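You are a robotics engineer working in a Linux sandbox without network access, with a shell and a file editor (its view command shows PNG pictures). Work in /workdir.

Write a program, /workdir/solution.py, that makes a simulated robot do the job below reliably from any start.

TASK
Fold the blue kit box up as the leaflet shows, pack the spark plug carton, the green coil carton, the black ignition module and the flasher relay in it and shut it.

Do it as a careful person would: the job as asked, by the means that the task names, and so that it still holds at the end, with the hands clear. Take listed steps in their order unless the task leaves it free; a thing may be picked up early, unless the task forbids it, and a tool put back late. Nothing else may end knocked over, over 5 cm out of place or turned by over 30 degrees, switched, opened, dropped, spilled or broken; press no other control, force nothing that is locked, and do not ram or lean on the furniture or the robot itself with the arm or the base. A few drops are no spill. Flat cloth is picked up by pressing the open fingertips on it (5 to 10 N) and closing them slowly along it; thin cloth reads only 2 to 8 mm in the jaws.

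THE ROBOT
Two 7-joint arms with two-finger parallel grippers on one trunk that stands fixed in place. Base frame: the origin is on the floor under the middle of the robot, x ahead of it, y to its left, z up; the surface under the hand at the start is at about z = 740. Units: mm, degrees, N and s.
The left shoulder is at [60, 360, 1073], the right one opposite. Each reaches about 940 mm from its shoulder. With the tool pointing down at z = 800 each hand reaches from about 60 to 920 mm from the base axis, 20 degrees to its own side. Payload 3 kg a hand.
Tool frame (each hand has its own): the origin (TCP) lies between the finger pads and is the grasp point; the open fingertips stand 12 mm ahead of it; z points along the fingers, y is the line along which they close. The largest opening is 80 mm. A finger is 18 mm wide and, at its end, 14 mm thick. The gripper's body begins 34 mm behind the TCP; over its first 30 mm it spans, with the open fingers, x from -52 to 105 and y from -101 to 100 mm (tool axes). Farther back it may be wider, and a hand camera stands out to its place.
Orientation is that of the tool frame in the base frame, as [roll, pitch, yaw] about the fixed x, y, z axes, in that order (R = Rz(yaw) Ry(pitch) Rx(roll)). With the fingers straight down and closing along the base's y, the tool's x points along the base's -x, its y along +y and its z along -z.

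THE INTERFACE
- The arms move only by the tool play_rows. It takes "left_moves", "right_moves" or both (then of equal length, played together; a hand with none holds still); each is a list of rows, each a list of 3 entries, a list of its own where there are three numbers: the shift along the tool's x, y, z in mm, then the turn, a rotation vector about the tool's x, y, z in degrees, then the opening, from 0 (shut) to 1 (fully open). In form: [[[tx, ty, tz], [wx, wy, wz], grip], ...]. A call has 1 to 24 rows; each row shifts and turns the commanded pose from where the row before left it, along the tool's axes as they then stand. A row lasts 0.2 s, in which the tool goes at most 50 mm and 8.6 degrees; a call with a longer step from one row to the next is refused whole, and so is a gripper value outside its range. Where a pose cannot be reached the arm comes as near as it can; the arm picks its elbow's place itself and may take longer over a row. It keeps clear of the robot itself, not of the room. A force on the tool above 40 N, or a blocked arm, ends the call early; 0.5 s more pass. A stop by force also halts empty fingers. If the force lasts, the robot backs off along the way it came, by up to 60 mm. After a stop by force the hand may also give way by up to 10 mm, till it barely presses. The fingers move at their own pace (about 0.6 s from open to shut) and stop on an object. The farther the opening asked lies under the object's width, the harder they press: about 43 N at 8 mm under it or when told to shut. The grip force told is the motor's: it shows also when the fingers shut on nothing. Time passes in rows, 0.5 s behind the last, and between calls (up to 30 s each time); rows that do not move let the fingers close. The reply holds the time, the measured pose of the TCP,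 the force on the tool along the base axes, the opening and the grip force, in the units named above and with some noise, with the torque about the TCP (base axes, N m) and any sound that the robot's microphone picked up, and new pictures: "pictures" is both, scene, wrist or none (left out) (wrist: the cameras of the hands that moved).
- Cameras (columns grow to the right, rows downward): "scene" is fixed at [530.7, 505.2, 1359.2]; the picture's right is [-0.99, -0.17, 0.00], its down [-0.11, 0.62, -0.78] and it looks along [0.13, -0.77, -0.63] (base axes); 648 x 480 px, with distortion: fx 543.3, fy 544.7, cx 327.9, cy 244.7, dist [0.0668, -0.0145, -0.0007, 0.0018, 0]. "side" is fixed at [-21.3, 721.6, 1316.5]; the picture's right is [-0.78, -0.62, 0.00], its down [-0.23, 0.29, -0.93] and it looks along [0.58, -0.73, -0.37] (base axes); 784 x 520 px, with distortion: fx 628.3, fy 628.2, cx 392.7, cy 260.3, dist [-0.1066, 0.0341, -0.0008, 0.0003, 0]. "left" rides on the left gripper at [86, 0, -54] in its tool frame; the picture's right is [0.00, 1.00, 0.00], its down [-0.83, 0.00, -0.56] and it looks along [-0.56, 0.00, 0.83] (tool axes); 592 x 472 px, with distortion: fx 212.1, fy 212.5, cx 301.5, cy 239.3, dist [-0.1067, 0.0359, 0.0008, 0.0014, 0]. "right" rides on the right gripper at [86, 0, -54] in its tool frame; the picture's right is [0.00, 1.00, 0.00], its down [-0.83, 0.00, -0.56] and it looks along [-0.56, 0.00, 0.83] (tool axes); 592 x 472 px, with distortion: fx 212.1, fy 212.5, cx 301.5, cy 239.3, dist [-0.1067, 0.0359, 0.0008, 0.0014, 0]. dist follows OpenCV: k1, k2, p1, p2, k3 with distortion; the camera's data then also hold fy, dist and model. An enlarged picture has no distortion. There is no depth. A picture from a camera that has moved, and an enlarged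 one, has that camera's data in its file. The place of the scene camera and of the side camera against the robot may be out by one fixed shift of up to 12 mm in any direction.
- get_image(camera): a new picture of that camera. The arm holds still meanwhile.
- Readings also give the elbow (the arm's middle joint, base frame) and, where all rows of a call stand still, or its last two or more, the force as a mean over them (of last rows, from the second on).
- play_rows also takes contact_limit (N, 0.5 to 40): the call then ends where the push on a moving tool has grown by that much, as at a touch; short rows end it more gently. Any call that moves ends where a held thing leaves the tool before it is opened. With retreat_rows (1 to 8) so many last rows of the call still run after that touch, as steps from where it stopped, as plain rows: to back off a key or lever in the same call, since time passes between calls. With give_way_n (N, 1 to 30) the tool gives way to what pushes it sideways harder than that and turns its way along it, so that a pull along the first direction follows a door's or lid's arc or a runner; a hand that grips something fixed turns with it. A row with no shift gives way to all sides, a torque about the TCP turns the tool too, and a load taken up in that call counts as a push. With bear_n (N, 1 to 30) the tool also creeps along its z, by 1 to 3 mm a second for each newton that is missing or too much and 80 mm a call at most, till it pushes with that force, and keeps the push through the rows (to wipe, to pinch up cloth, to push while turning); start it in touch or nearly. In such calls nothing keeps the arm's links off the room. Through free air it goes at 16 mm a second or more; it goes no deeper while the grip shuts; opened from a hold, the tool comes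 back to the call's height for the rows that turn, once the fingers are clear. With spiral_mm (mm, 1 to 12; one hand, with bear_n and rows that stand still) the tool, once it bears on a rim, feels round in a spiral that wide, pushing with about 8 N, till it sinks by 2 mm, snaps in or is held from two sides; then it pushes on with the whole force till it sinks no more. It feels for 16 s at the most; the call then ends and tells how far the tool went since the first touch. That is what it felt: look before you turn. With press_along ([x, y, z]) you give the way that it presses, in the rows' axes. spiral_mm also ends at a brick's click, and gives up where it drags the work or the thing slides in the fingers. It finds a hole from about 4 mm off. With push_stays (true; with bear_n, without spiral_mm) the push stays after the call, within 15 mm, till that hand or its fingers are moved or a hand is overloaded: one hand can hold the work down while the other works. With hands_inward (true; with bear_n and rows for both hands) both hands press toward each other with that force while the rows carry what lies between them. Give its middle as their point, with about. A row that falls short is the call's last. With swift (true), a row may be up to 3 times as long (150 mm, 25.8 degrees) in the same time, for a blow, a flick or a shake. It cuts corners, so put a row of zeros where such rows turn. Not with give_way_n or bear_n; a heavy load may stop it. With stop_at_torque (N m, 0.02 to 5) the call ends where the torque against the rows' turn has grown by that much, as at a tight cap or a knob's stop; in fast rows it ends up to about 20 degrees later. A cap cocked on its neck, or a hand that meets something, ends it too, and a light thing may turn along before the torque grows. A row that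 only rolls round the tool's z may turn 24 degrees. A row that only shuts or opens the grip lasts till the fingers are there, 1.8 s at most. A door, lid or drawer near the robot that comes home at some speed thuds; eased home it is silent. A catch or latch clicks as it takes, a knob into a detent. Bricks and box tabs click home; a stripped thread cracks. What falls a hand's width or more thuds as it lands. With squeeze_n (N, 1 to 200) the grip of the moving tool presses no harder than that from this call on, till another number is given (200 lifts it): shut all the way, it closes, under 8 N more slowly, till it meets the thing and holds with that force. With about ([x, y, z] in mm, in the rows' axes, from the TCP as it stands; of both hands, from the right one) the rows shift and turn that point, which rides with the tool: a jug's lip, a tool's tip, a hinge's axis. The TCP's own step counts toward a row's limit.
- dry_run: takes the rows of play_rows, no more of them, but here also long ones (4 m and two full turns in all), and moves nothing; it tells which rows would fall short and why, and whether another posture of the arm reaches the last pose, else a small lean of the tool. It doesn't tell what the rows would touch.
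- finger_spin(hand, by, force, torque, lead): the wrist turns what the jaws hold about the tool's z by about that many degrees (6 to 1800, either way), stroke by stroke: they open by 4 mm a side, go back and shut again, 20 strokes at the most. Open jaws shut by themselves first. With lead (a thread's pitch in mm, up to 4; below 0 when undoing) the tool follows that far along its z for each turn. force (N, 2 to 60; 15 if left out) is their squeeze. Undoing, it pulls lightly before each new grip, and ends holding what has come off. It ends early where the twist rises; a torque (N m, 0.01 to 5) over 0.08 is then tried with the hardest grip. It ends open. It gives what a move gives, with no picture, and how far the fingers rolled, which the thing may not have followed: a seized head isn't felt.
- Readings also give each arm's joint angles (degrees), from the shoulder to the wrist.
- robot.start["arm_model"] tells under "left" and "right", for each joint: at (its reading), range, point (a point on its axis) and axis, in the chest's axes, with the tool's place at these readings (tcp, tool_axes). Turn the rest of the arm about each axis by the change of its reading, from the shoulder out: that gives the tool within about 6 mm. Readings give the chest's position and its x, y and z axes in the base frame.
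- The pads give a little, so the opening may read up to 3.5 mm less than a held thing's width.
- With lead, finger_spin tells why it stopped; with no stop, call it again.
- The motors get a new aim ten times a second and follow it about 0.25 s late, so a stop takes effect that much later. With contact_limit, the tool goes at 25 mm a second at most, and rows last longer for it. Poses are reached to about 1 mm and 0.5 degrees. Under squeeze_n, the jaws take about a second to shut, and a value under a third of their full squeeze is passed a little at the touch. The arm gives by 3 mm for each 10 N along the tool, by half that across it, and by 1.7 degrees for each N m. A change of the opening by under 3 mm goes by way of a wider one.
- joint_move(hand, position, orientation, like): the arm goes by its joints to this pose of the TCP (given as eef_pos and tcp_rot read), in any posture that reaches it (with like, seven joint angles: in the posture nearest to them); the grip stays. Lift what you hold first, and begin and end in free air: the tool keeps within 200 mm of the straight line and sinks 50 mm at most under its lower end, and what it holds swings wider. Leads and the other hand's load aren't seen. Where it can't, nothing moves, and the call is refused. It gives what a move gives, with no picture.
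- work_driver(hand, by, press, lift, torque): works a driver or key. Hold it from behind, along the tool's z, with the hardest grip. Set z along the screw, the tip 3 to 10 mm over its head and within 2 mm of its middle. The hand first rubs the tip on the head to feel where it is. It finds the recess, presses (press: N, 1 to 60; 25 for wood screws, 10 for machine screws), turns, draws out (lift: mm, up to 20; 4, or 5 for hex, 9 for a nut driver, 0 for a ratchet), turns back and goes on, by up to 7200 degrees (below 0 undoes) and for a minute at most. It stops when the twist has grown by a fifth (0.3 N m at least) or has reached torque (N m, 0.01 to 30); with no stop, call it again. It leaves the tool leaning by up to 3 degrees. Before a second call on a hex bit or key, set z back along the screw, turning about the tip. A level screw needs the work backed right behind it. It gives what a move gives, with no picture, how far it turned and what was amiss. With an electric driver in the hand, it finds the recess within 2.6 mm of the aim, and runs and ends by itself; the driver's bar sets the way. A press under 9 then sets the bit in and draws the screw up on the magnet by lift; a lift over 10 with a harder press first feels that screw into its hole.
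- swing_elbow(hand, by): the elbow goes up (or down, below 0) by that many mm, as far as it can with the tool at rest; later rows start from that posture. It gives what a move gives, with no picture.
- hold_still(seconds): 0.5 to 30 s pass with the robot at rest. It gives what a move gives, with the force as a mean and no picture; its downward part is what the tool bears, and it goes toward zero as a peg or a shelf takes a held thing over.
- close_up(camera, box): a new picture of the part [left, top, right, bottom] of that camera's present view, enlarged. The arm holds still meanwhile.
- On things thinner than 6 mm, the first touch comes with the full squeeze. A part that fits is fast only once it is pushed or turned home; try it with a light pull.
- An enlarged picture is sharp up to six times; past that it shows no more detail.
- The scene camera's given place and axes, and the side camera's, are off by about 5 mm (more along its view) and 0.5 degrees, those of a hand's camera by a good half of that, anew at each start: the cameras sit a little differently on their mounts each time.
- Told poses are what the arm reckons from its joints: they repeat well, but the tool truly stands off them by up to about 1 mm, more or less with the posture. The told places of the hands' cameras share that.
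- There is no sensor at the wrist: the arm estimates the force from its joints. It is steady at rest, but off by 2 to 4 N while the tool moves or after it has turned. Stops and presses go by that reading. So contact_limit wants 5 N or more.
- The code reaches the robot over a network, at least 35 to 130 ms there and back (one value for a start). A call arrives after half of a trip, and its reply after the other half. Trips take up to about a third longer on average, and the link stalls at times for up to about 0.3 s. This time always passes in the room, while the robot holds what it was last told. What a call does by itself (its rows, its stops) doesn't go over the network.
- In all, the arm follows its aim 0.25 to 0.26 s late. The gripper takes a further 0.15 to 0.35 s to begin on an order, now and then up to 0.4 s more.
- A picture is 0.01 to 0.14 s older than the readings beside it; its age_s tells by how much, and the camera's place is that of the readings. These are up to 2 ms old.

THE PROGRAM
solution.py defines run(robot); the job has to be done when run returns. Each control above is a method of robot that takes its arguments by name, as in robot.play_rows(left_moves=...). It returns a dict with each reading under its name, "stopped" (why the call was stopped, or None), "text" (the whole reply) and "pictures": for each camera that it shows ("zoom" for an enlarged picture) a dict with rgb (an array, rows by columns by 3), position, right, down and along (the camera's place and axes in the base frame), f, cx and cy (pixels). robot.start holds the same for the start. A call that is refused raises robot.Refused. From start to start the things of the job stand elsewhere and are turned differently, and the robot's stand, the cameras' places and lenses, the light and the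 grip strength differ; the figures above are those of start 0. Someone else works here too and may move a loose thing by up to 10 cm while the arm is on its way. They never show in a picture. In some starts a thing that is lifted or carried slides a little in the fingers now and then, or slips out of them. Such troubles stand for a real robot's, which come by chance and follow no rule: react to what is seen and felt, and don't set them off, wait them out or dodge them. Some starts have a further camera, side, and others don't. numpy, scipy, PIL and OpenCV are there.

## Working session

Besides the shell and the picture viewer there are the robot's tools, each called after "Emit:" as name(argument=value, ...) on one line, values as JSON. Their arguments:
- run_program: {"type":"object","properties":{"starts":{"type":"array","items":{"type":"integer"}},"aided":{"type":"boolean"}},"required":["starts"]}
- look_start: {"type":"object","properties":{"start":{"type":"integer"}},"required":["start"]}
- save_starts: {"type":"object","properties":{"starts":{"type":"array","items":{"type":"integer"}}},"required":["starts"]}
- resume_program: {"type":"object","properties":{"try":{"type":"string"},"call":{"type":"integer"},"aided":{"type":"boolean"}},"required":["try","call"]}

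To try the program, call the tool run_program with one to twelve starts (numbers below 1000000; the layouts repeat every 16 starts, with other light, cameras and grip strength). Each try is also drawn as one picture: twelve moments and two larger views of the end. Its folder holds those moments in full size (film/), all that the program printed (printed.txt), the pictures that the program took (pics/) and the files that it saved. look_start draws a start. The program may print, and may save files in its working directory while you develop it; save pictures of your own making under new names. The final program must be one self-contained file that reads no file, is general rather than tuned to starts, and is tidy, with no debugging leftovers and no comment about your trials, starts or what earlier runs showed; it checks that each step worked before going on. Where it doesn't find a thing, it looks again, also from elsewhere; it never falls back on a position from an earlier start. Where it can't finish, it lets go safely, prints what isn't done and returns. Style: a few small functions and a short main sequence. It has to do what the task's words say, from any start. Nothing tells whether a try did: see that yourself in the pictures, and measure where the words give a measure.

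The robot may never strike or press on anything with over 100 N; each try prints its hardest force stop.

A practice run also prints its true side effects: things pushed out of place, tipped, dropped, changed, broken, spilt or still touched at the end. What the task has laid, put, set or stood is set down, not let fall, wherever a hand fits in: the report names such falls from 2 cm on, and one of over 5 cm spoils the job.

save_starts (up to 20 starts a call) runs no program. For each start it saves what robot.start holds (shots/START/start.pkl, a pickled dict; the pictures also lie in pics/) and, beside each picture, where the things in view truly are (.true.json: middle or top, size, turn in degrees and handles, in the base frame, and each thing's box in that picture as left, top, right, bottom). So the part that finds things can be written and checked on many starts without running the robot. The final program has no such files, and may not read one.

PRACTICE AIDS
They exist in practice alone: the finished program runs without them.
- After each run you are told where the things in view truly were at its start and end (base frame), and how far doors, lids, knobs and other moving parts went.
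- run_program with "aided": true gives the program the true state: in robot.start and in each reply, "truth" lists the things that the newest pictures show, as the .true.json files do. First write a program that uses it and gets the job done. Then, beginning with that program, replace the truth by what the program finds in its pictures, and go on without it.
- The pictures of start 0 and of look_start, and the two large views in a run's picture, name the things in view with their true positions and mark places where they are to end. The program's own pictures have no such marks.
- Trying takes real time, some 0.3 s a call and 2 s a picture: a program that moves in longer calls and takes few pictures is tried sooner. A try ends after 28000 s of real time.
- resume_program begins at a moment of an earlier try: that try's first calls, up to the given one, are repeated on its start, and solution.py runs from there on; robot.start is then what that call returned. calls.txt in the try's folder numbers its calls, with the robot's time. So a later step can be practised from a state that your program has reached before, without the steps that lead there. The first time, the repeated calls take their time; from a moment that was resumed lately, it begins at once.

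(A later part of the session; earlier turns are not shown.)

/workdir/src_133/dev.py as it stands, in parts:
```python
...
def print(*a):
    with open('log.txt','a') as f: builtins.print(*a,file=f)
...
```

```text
truly, at the start (base frame, mm): blue kit box middle [702.0, -192.0, 741.0], turned 160.0 degrees; spark plug carton middle [597.0, -518.0, 753.0], turned 42.0 degrees; blue kit box inside top [702.0, -193.0, 742.0], turned 160.0 degrees; green coil carton middle [797.0, -541.0, 762.0], turned -87.0 degrees; black ignition module middle [570.0, 108.0, 751.0], turned 87.0 degrees; flasher relay middle [805.0, 75.0, 760.0], turned -27.0 degrees; blue kit box right lid wing middle [536.0, -346.0, 741.0], turned to 0.0 degrees (shut 90.0, open 0.0); blue kit box right front ear middle [632.0, -58.0, 741.0], turned to -0.0 degrees (shut 90.0, open 0.0); blue kit box right back ear middle [563.0, -248.0, 741.0], turned to 0.0 degrees (shut 90.0, open 0.0); blue kit box right side middle [597.0, -154.0, 741.0], turned to -0.0 degrees (shut 90.0, open 0.0); blue kit box lid flap middle [602.0, -465.0, 741.0], turned to -0.0 degrees (shut 90.0, open 0.0); blue kit box lid middle [634.0, -378.0, 741.0], turned to -0.0 degrees (shut 90.0, open 0.0); blue kit box inner wall middle [756.0, -45.0, 741.0], turned to -0.0 degrees (shut 90.0, open 0.0); blue kit box wall top middle [746.0, -71.0, 741.0], turned to -0.0 degrees (shut 90.0, open 0.0); blue kit box front wall middle [737.0, -98.0, 741.0], turned to -0.0 degrees (shut 90.0, open 0.0); blue kit box back wall middle [667.0, -287.0, 741.0], turned to -0.0 degrees (shut 90.0, open 0.0)
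truly, at the end (base frame, mm): blue kit box middle [603.0, -120.0, 741.0], turned 177.0 degrees; spark plug carton middle [644.0, -124.0, 754.0], turned 86.0 degrees; blue kit box inside top [603.0, -121.0, 742.0], turned 177.0 degrees; green coil carton middle [596.0, -162.0, 764.0], turned -94.0 degrees; black ignition module middle [592.0, -94.0, 753.0], turned 87.0 degrees; flasher relay middle [546.0, -126.0, 762.0], turned 26.0 degrees; blue kit box wall top middle [607.0, -48.0, 793.0], turned to 91.2 degrees (shut 90.0, open 0.0); blue kit box back wall middle [600.0, -196.0, 767.0], turned to 87.7 degrees (shut 90.0, open 0.0); blue kit box right back ear middle [541.0, -190.0, 767.0], turned to 89.5 degrees (shut 90.0, open 0.0); blue kit box left back ear middle [658.0, -195.0, 767.0], turned to 89.5 degrees (shut 90.0, open 0.0); blue kit box front wall middle [607.0, -45.0, 767.0], turned to 89.5 degrees (shut 90.0, open 0.0); blue kit box right front ear middle [550.0, -45.0, 767.0], turned to 89.6 degrees (shut 90.0, open 0.0); blue kit box inner wall middle [607.0, -51.0, 767.0], turned to 88.0 degrees (shut 90.0, open 0.0); folded blue t-shirt middle [647.0, 451.0, 769.0], turned -89.0 degrees; blue kit box lid flap middle [606.0, -54.0, 770.0], turned to 87.2 degrees (shut 90.0, open 0.0); blue kit box left front ear middle [664.0, -51.0, 767.0], turned to 89.6 degrees (shut 90.0, open 0.0)
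truly, parts that move: blue kit box right lid wing turns from 90 (shut) to 0 (open) degrees: 0 at the start, 0 to 152.8 on the way, 90.7 at the end; blue kit box right front ear turns from 90 (shut) to 0 (open) degrees: -0 at the start, -50.4 to 154.5 on the way, 89.6 at the end; blue kit box right back ear turns from 90 (shut) to 0 (open) degrees: 0 at the start, -50.4 to 155 on the way, 89.5 at the end; blue kit box right side turns from 90 (shut) to 0 (open) degrees: -0 at the start, -0 to 155 on the way, 89.3 at the end; blue kit box lid flap turns from 90 (shut) to 0 (open) degrees: -0 at the start, -0.1 to 102.7 on the way, 87.2 at the end; blue kit box lid turns from 90 (shut) to 0 (open) degrees: -0 at the start, -0 to 92.6 on the way, 92.6 at the end; blue kit box inner wall turns from 90 (shut) to 0 (open) degrees: -0 at the start, -0 to 109.2 on the way, 88 at the end; blue kit box wall top turns from 90 (shut) to 0 (open) degrees: -0 at the start, -0.5 to 102.4 on the way, 91.2 at the end

start 321: the program ran to its end; ended at 1634 s after 1130 calls; force stops 0; side effects: none; picture: runs/133_start321/film.png
truly, at the start (base frame, mm): blue kit box middle [649.0, -156.0, 741.0], turned -179.0 degrees; spark plug carton middle [729.0, -533.0, 752.0], turned 65.0 degrees; blue kit box inside top [649.0, -157.0, 742.0], turned -179.0 degrees; green coil carton middle [733.0, -635.0, 762.0], turned -160.0 degrees; black ignition module middle [587.0, 85.0, 751.0], turned 155.0 degrees; flasher relay middle [665.0, 97.0, 760.0], turned -6.0 degrees; blue kit box right lid wing middle [549.0, -359.0, 741.0], turned to 0.0 degrees (shut 90.0, open 0.0); blue kit box inner wall middle [646.0, 1.0, 741.0], turned to -0.0 degrees (shut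 90.0, open 0.0); blue kit box right front ear middle [535.0, -56.0, 741.0], turned to -0.0 degrees (shut 90.0, open 0.0); blue kit box wall top middle [646.0, -27.0, 741.0], turned to -0.0 degrees (shut 90.0, open 0.0); blue kit box lid flap middle [653.0, -446.0, 741.0], turned to 0.0 degrees (shut 90.0, open 0.0); blue kit box front wall middle [647.0, -55.0, 741.0], turned to -0.0 degrees (shut 90.0, open 0.0); blue kit box lid middle [652.0, -354.0, 741.0], turned to 0.0 degrees (shut 90.0, open 0.0); blue kit box right back ear middle [539.0, -258.0, 741.0], turned to 0.0 degrees (shut 90.0, open 0.0); blue kit box right side middle [536.0, -158.0, 741.0], turned to -0.0 degrees (shut 90.0, open 0.0); blue kit box left front ear middle [759.0, -53.0, 741.0], turned to -0.0 degrees (shut 90.0, open 0.0)
truly, at the end (base frame, mm): blue kit box middle [598.0, -113.0, 741.0], turned 178.0 degrees; spark plug carton middle [636.0, -115.0, 754.0], turned 88.0 degrees; blue kit box inside top [598.0, -114.0, 742.0], turned 178.0 degrees; green coil carton middle [590.0, -152.0, 764.0], turned -92.0 degrees; black ignition module middle [583.0, -85.0, 753.0], turned 89.0 degrees; flasher relay middle [544.0, -127.0, 762.0], turned 63.0 degrees; blue kit box wall top middle [599.0, -40.0, 793.0], turned to 91.1 degrees (shut 90.0, open 0.0); blue kit box back wall middle [596.0, -188.0, 767.0], turned to 87.7 degrees (shut 90.0, open 0.0); blue kit box front wall middle [600.0, -38.0, 767.0], turned to 89.5 degrees (shut 90.0, open 0.0); blue kit box right front ear middle [542.0, -39.0, 767.0], turned to 89.6 degrees (shut 90.0, open 0.0); blue kit box right back ear middle [537.0, -183.0, 767.0], turned to 89.5 degrees (shut 90.0, open 0.0); blue kit box inner wall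 middle [599.0, -43.0, 767.0], turned to 88.1 degrees (shut 90.0, open 0.0); blue kit box lid flap middle [599.0, -46.0, 770.0], turned to 87.1 degrees (shut 90.0, open 0.0); blue kit box left back ear middle [654.0, -187.0, 767.0], turned to 89.5 degrees (shut 90.0, open 0.0); folded blue t-shirt middle [647.0, 451.0, 769.0], turned -89.0 degrees; blue kit box left front ear middle [656.0, -42.0, 767.0], turned to 89.6 degrees (shut 90.0, open 0.0)
truly, parts that move: blue kit box right lid wing turns from 90 (shut) to 0 (open) degrees: 0 at the start, 0 to 152.5 on the way, 90.9 at the end; blue kit box inner wall turns from 90 (shut) to 0 (open) degrees: -0 at the start, -0 to 103.5 on the way, 88.1 at the end; blue kit box right front ear turns from 90 (shut) to 0 (open) degrees: -0 at the start, -45.2 to 154.4 on the way, 89.6 at the end; blue kit box wall top turns from 90 (shut) to 0 (open) degrees: -0 at the start, -0.5 to 102.3 on the way, 91.1 at the end; blue kit box lid flap turns from 90 (shut) to 0 (open) degrees: 0 at the start, 0 to 107.8 on the way, 87.1 at the end; blue kit box front wall turns from 90 (shut) to 0 (open) degrees: -0 at the start, -0 to 90.5 on the way, 89.5 at the end; blue kit box lid turns from 90 (shut) to 0 (open) degrees: 0 at the start, -1.2 to 92.8 on the way, 92.8 at the end; blue kit box right back ear turns from 90 (shut) to 0 (open) degrees: 0 at the start, -45.1 to 152 on the way, 89.5 at the end

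start 322: the program ran to its end; ended at 1623 s after 1141 calls; force stops 0; side effects: none; picture: runs/133_start322/film.png
truly, at the start (base frame, mm): blue kit box middle [708.0, -23.0, 741.0], turned -178.0 degrees; spark plug carton middle [529.0, -237.0, 752.0], turned -108.0 degrees; blue kit box inside top [708.0, -24.0, 742.0], turned -178.0 degrees; green coil carton middle [763.0, -467.0, 762.0], turned -178.0 degrees; black ignition module middle [833.0, 170.0, 751.0], turned 53.0 degrees; flasher relay middle [539.0, -114.0, 760.0], turned 10.0 degrees; blue kit box right lid wing middle [612.0, -227.0, 741.0], turned to 0.0 degrees (shut 90.0, open 0.0); blue kit box lid flap middle [717.0, -313.0, 741.0], turned to 0.0 degrees (shut 90.0, open 0.0); blue kit box right front ear middle [593.0, 75.0, 741.0], turned to -0.0 degrees (shut 90.0, open 0.0); blue kit box lid middle [714.0, -220.0, 741.0], turned to 0.0 degrees (shut 90.0, open 0.0); blue kit box inner wall middle [703.0, 134.0, 741.0], turned to -0.0 degrees (shut 90.0, open 0.0); blue kit box wall top middle [704.0, 106.0, 741.0], turned to -0.0 degrees (shut 90.0, open 0.0); blue kit box front wall middle [705.0, 78.0, 741.0], turned to -0.0 degrees (shut 90.0, open 0.0); blue kit box right back ear middle [599.0, -126.0, 741.0], turned to 0.0 degrees (shut 90.0, open 0.0); blue kit box back wall middle [711.0, -123.0, 741.0], turned to -0.0 degrees (shut 90.0, open 0.0); blue kit box right side middle [596.0, -26.0, 741.0], turned to -0.0 degrees (shut 90.0, open 0.0)
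truly, at the end (base frame, mm): blue kit box middle [601.0, -118.0, 741.0], turned -178.0 degrees; spark plug carton middle [642.0, -122.0, 754.0], turned -87.0 degrees; blue kit box inside top [601.0, -120.0, 742.0], turned -178.0 degrees; green coil carton middle [599.0, -162.0, 764.0], turned -178.0 degrees; black ignition module middle [586.0, -94.0, 753.0], turned -88.0 degrees; flasher relay middle [543.0, -132.0, 762.0], turned 74.0 degrees; blue kit box wall top middle [598.0, -46.0, 793.0], turned to 89.0 degrees (shut 90.0, open 0.0); blue kit box back wall middle [604.0, -194.0, 767.0], turned to 87.7 degrees (shut 90.0, open 0.0); blue kit box right back ear middle [546.0, -193.0, 767.0], turned to 89.5 degrees (shut 90.0, open 0.0); blue kit box front wall middle [598.0, -44.0, 767.0], turned to 89.5 degrees (shut 90.0, open 0.0); blue kit box left back ear middle [663.0, -188.0, 767.0], turned to 89.5 degrees (shut 90.0, open 0.0); blue kit box inner wall middle [598.0, -49.0, 767.0], turned to 90.2 degrees (shut 90.0, open 0.0); blue kit box lid flap middle [598.0, -52.0, 770.0], turned to 87.0 degrees (shut 90.0, open 0.0); blue kit box right front ear middle [541.0, -49.0, 767.0], turned to 89.6 degrees (shut 90.0, open 0.0); blue kit box left front ear middle [655.0, -44.0, 767.0], turned to 89.6 degrees (shut 90.0, open 0.0); blue kit box lid middle [601.0, -124.0, 792.0], turned to 92.9 degrees (shut 90.0, open 0.0)
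truly, parts that move: blue kit box right lid wing turns from 90 (shut) to 0 (open) degrees: 0 at the start, 0 to 152.3 on the way, 90.6 at the end; blue kit box lid flap turns from 90 (shut) to 0 (open) degrees: 0 at the start, 0 to 101.1 on the way, 87 at the end; blue kit box right front ear turns from 90 (shut) to 0 (open) degrees: -0 at the start, -38.7 to 154.3 on the way, 89.6 at the end; blue kit box lid turns from 90 (shut) to 0 (open) degrees: 0 at the start, -0.1 to 92.9 on the way, 92.9 at the end; blue kit box inner wall turns from 90 (shut) to 0 (open) degrees: -0 at the start, -0.1 to 108.2 on the way, 90.2 at the end; blue kit box wall top turns from 90 (shut) to 0 (open) degrees: -0 at the start, -0.4 to 102.7 on the way, 89 at the end; blue kit box front wall turns from 90 (shut) to 0 (open) degrees: -0 at the start, -0 to 90.5 on the way, 89.5 at the end; blue kit box right back ear turns from 90 (shut) to 0 (open) degrees: 0 at the start, -38.6 to 152.9 on the way, 89.5 at the end

start 326: the program ran to its end; ended at 1695 s after 1137 calls; force stops 0; side effects: none; picture: runs/133_start326/film.png
truly, at the start (base frame, mm): blue kit box middle [661.0, -204.0, 741.0], turned 157.0 degrees; spark plug carton middle [594.0, -546.0, 753.0], turned -117.0 degrees; blue kit box inside top [660.0, -205.0, 742.0], turned 157.0 degrees; green coil carton middle [710.0, -534.0, 762.0], turned -67.0 degrees; black ignition module middle [608.0, 148.0, 751.0], turned -167.0 degrees; flasher relay middle [760.0, -6.0, 760.0], turned -57.0 degrees; blue kit box right lid wing middle [487.0, -348.0, 741.0], turned to 0.0 degrees (shut 90.0, open 0.0); blue kit box inner wall middle [723.0, -60.0, 741.0], turned to -0.0 degrees (shut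 90.0, open 0.0); blue kit box right back ear middle [519.0, -251.0, 741.0], turned to 0.0 degrees (shut 90.0, open 0.0); blue kit box wall top middle [712.0, -86.0, 741.0], turned to -0.0 degrees (shut 90.0, open 0.0); blue kit box right front ear middle [599.0, -67.0, 741.0], turned to -0.0 degrees (shut 90.0, open 0.0); blue kit box lid middle [582.0, -385.0, 741.0], turned to -0.0 degrees (shut 90.0, open 0.0); blue kit box lid flap middle [545.0, -471.0, 741.0], turned to -0.0 degrees (shut 90.0, open 0.0); blue kit box front wall middle [701.0, -112.0, 741.0], turned to -0.0 degrees (shut 90.0, open 0.0); blue kit box back wall middle [621.0, -296.0, 741.0], turned to 0.0 degrees (shut 90.0, open 0.0); blue kit box left front ear middle [804.0, -155.0, 741.0], turned to 0.0 degrees (shut 90.0, open 0.0)
truly, at the end (base frame, mm): blue kit box middle [603.0, -122.0, 741.0], turned 177.0 degrees; spark plug carton middle [645.0, -127.0, 754.0], turned -94.0 degrees; blue kit box inside top [603.0, -123.0, 742.0], turned 177.0 degrees; green coil carton middle [596.0, -162.0, 764.0], turned -92.0 degrees; black ignition module middle [588.0, -95.0, 753.0], turned 87.0 degrees; flasher relay middle [542.0, -120.0, 762.0], turned -8.0 degrees; blue kit box back wall middle [599.0, -198.0, 767.0], turned to 87.7 degrees (shut 90.0, open 0.0); blue kit box wall top middle [607.0, -50.0, 793.0], turned to 91.3 degrees (shut 90.0, open 0.0); blue kit box right back ear middle [540.0, -191.0, 767.0], turned to 89.5 degrees (shut 90.0, open 0.0); blue kit box left back ear middle [657.0, -197.0, 767.0], turned to 89.5 degrees (shut 90.0, open 0.0); blue kit box front wall middle [607.0, -47.0, 767.0], turned to 89.5 degrees (shut 90.0, open 0.0); blue kit box right front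 ear middle [550.0, -47.0, 767.0], turned to 89.6 degrees (shut 90.0, open 0.0); folded blue t-shirt middle [647.0, 451.0, 769.0], turned -89.0 degrees; blue kit box inner wall middle [607.0, -52.0, 767.0], turned to 88.0 degrees (shut 90.0, open 0.0); blue kit box lid flap middle [606.0, -56.0, 769.0], turned to 86.9 degrees (shut 90.0, open 0.0); blue kit box left front ear middle [663.0, -53.0, 767.0], turned to 89.6 degrees (shut 90.0, open 0.0)
truly, parts that move: blue kit box right lid wing turns from 90 (shut) to 0 (open) degrees: 0 at the start, -0.6 to 151 on the way, 89.6 at the end; blue kit box inner wall turns from 90 (shut) to 0 (open) degrees: -0 at the start, -0 to 108.3 on the way, 88 at the end; blue kit box right back ear turns from 90 (shut) to 0 (open) degrees: 0 at the start, -43.2 to 153.3 on the way, 89.5 at the end; blue kit box wall top turns from 90 (shut) to 0 (open) degrees: -0 at the start, -0.4 to 102.7 on the way, 91.3 at the end; blue kit box right front ear turns from 90 (shut) to 0 (open) degrees: -0 at the start, -43.3 to 154.7 on the way, 89.6 at the end; blue kit box lid turns from 90 (shut) to 0 (open) degrees: -0 at the start, -1.6 to 93 on the way, 93 at the end; blue kit box lid flap turns from 90 (shut) to 0 (open) degrees: -0 at the start, -0 to 104.4 on the way, 86.9 at the end; blue kit box front wall turns from 90 (shut) to 0 (open) degrees: -0 at the start, -0 to 90.5 on the way, 89.5 at the end
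```

```bash
cd /workdir; md5sum solution.py runs/133_start312/solution.py; cat runs/133_*/printed.txt | wc -c; ls runs/133_start312/film | tr '\n' ' '; python3 - <<'E'
import cv2,glob,numpy as np
ims=[]
for d in sorted(glob.glob('runs/133_*')):
    fs=sorted(glob.glob(d+'/film/*.png')); f=[x for x in fs if 'end' not in x][-1]
    im=cv2.resize(cv2.imread(f),(480,356)); cv2.putText(im,d[-3:],(5,25),0,.8,(0,255,255),2); ims.append(im)
    calls=[l.split() for l in open(d+'/calls.txt') if l[0].isdigit()]
    print(d[-3:],f.split('/')[-1],'holds',sum(c[3].startswith('hold') for c in calls),'pics',sum(c[3].startswith('get_') for c in calls))
cv2.imwrite('pics/ends.png',np.vstack([np.hstack(ims[i:i+4]) for i in (0,4,8)]))
E
```

```text
9537f00bf53256a9fe9e5afb81fc062e  solution.py
9537f00bf53256a9fe9e5afb81fc062e  runs/133_start312/solution.py
0
00_0s.png 01_47s.png 02_97s.png 03_153s.png 04_236s.png 05_372s.png 06_521s.png 07_678s.png 08_837s.png 09_1031s.png 10_1271s.png 11_1534s.png 312 11_1534s.png holds 12 pics 85
313 11_1601s.png holds 12 pics 90
314 11_1540s.png holds 12 pics 87
315 11_1586s.png holds 12 pics 90
316 11_1792s.png holds 12 pics 100
317 11_1471s.png holds 12 pics 81
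318 11_1626s.png holds 12 pics 84
319 11_1644s.png holds 12 pics 92
320 11_1778s.png holds 13 pics 94
321 11_1634s.png holds 12 pics 90
322 11_1623s.png holds 12 pics 90
326 11_1695s.png holds 12 pics 89
```

View /workdir/pics/ends.png

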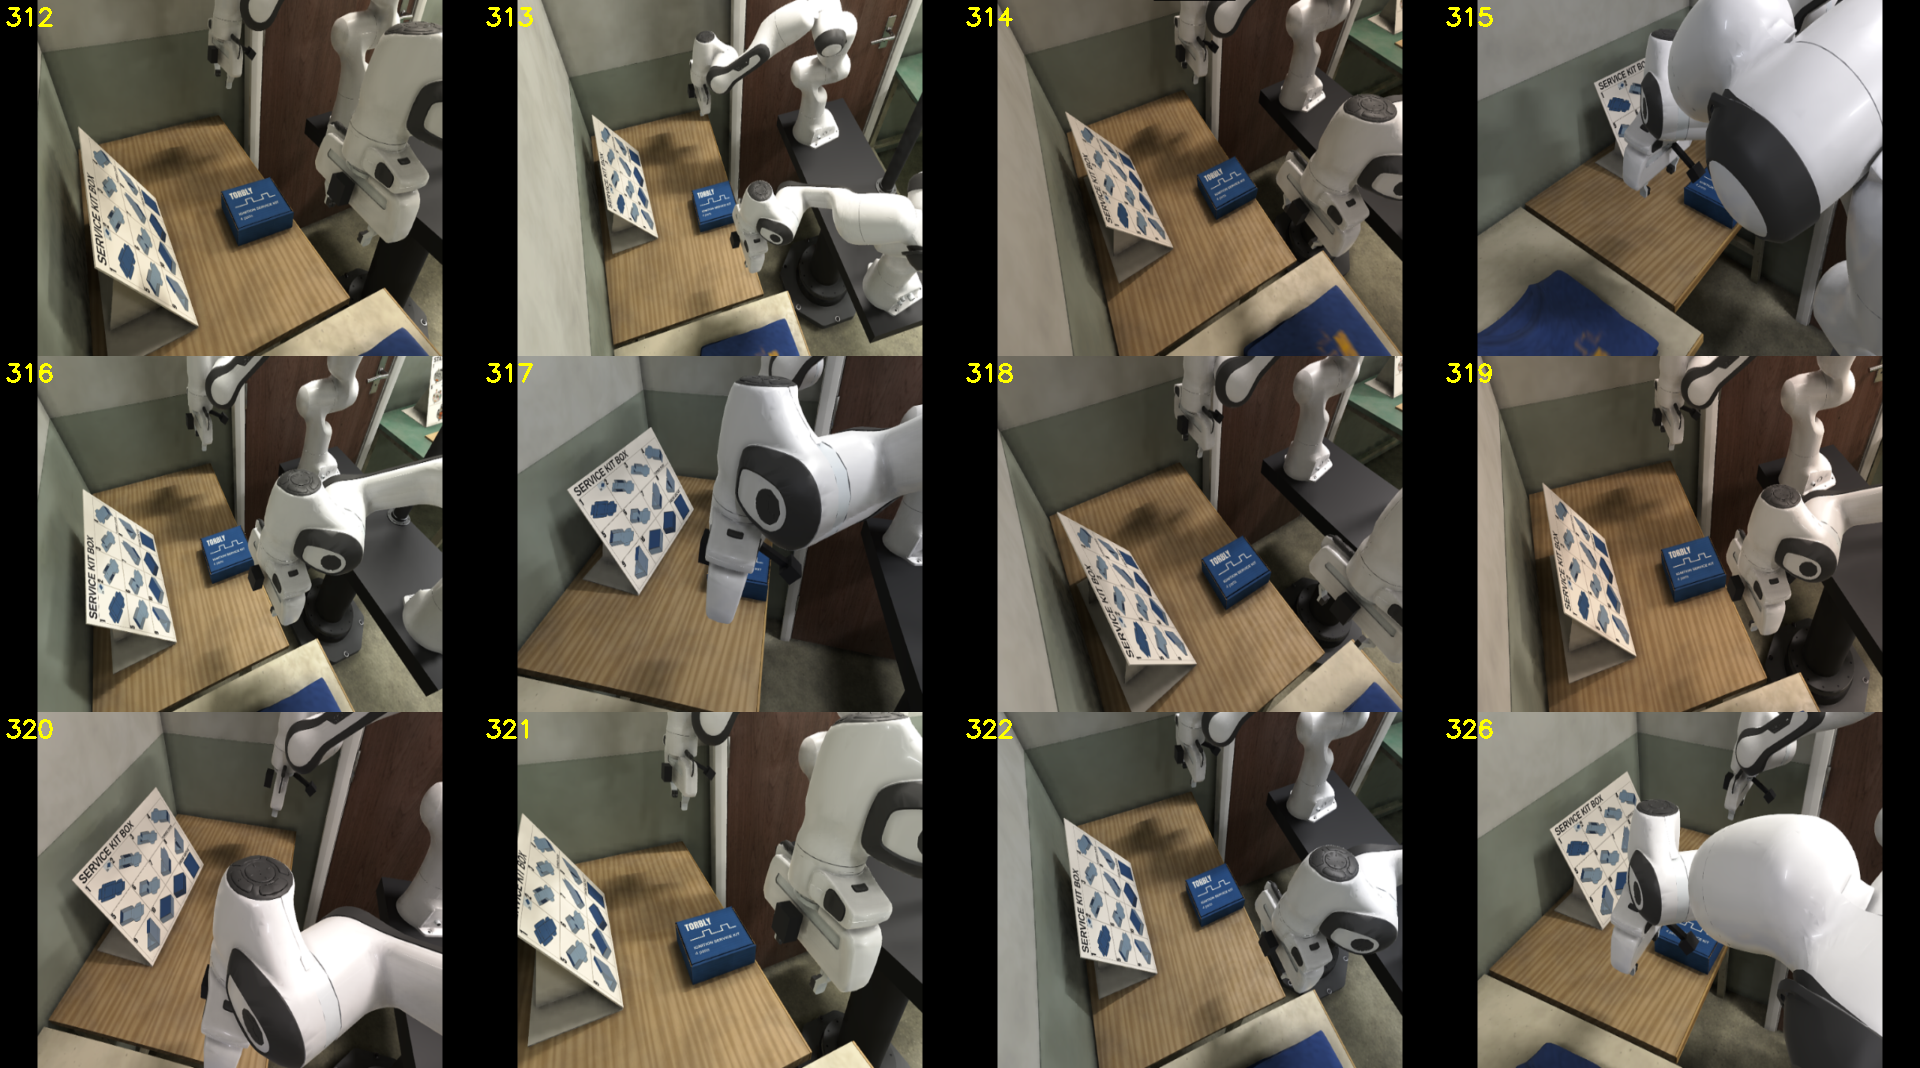

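View /workdir/runs/133_start316/film.png

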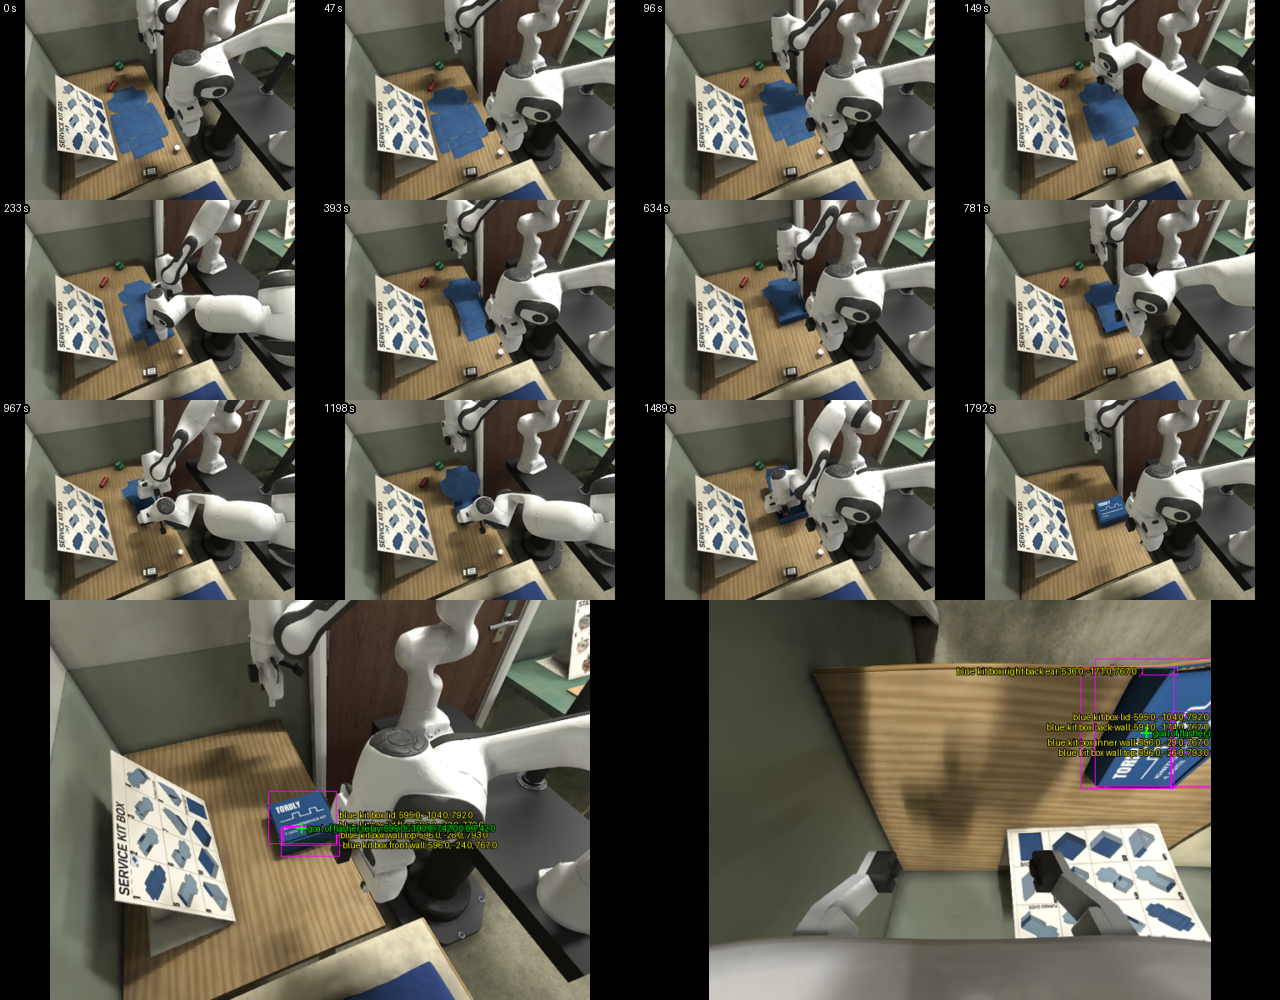

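```bash
cd /workdir && python3 - <<'E'
import cv2,glob,numpy as np
ims=[]
for s in (315,317,320,326):
    f=max(glob.glob('runs/133_start%d/pics/*.png'%s),key=lambda f:int(f.split('/')[-1].split('_')[0]))
    im=cv2.imread(f); cv2.putText(im,str(s),(5,25),0,.8,(0,255,255),2); ims.append(im)
cv2.imwrite('pics/ends_wrist.png',np.vstack([np.hstack(ims[:2]),np.hstack(ims[2:])]))
E
md5sum solution.py runs/133_start326/solution.py; grep -cE 'open\(|truth|pickle' solution.py
```

```text
9537f00bf53256a9fe9e5afb81fc062e  solution.py
9537f00bf53256a9fe9e5afb81fc062e  runs/133_start326/solution.py
0
```

View /workdir/pics/ends_wrist.png

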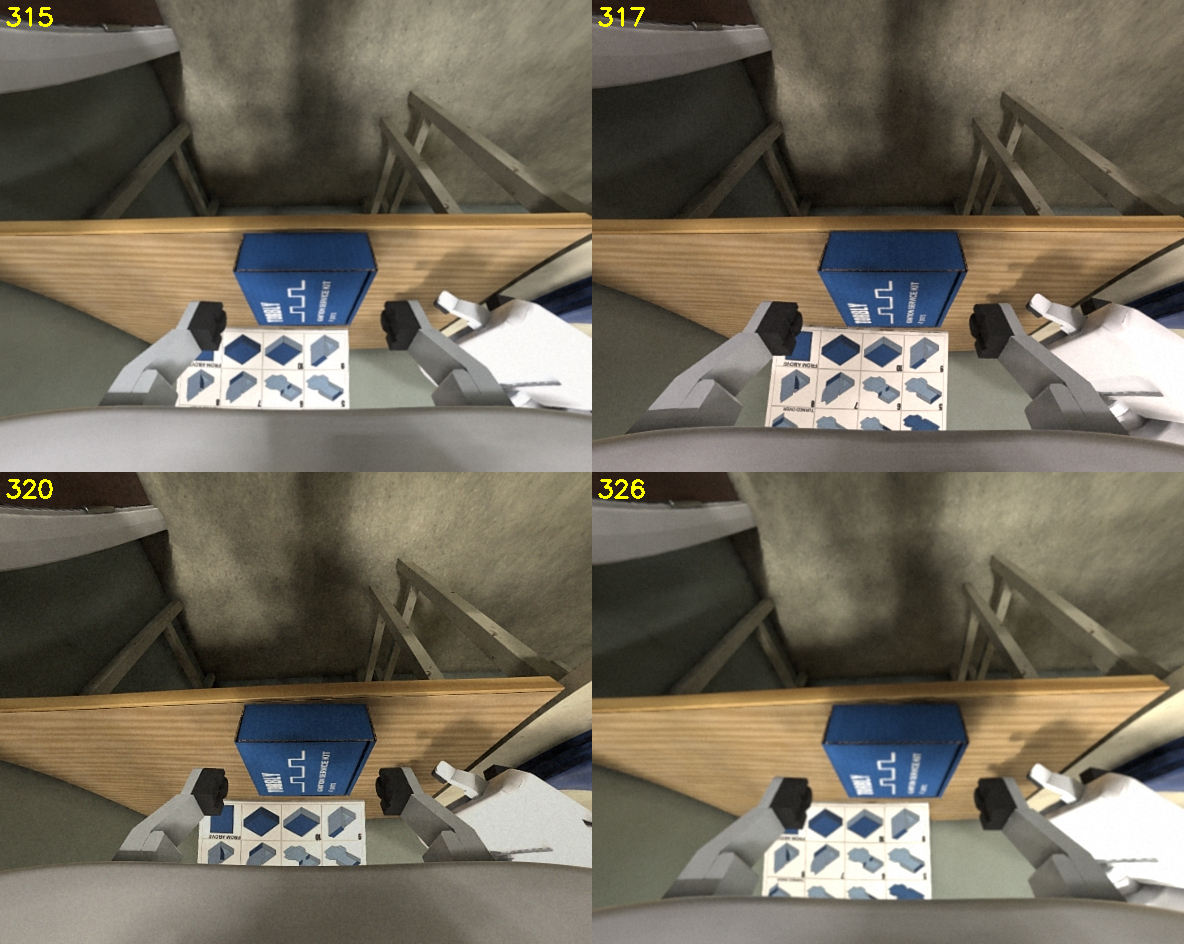

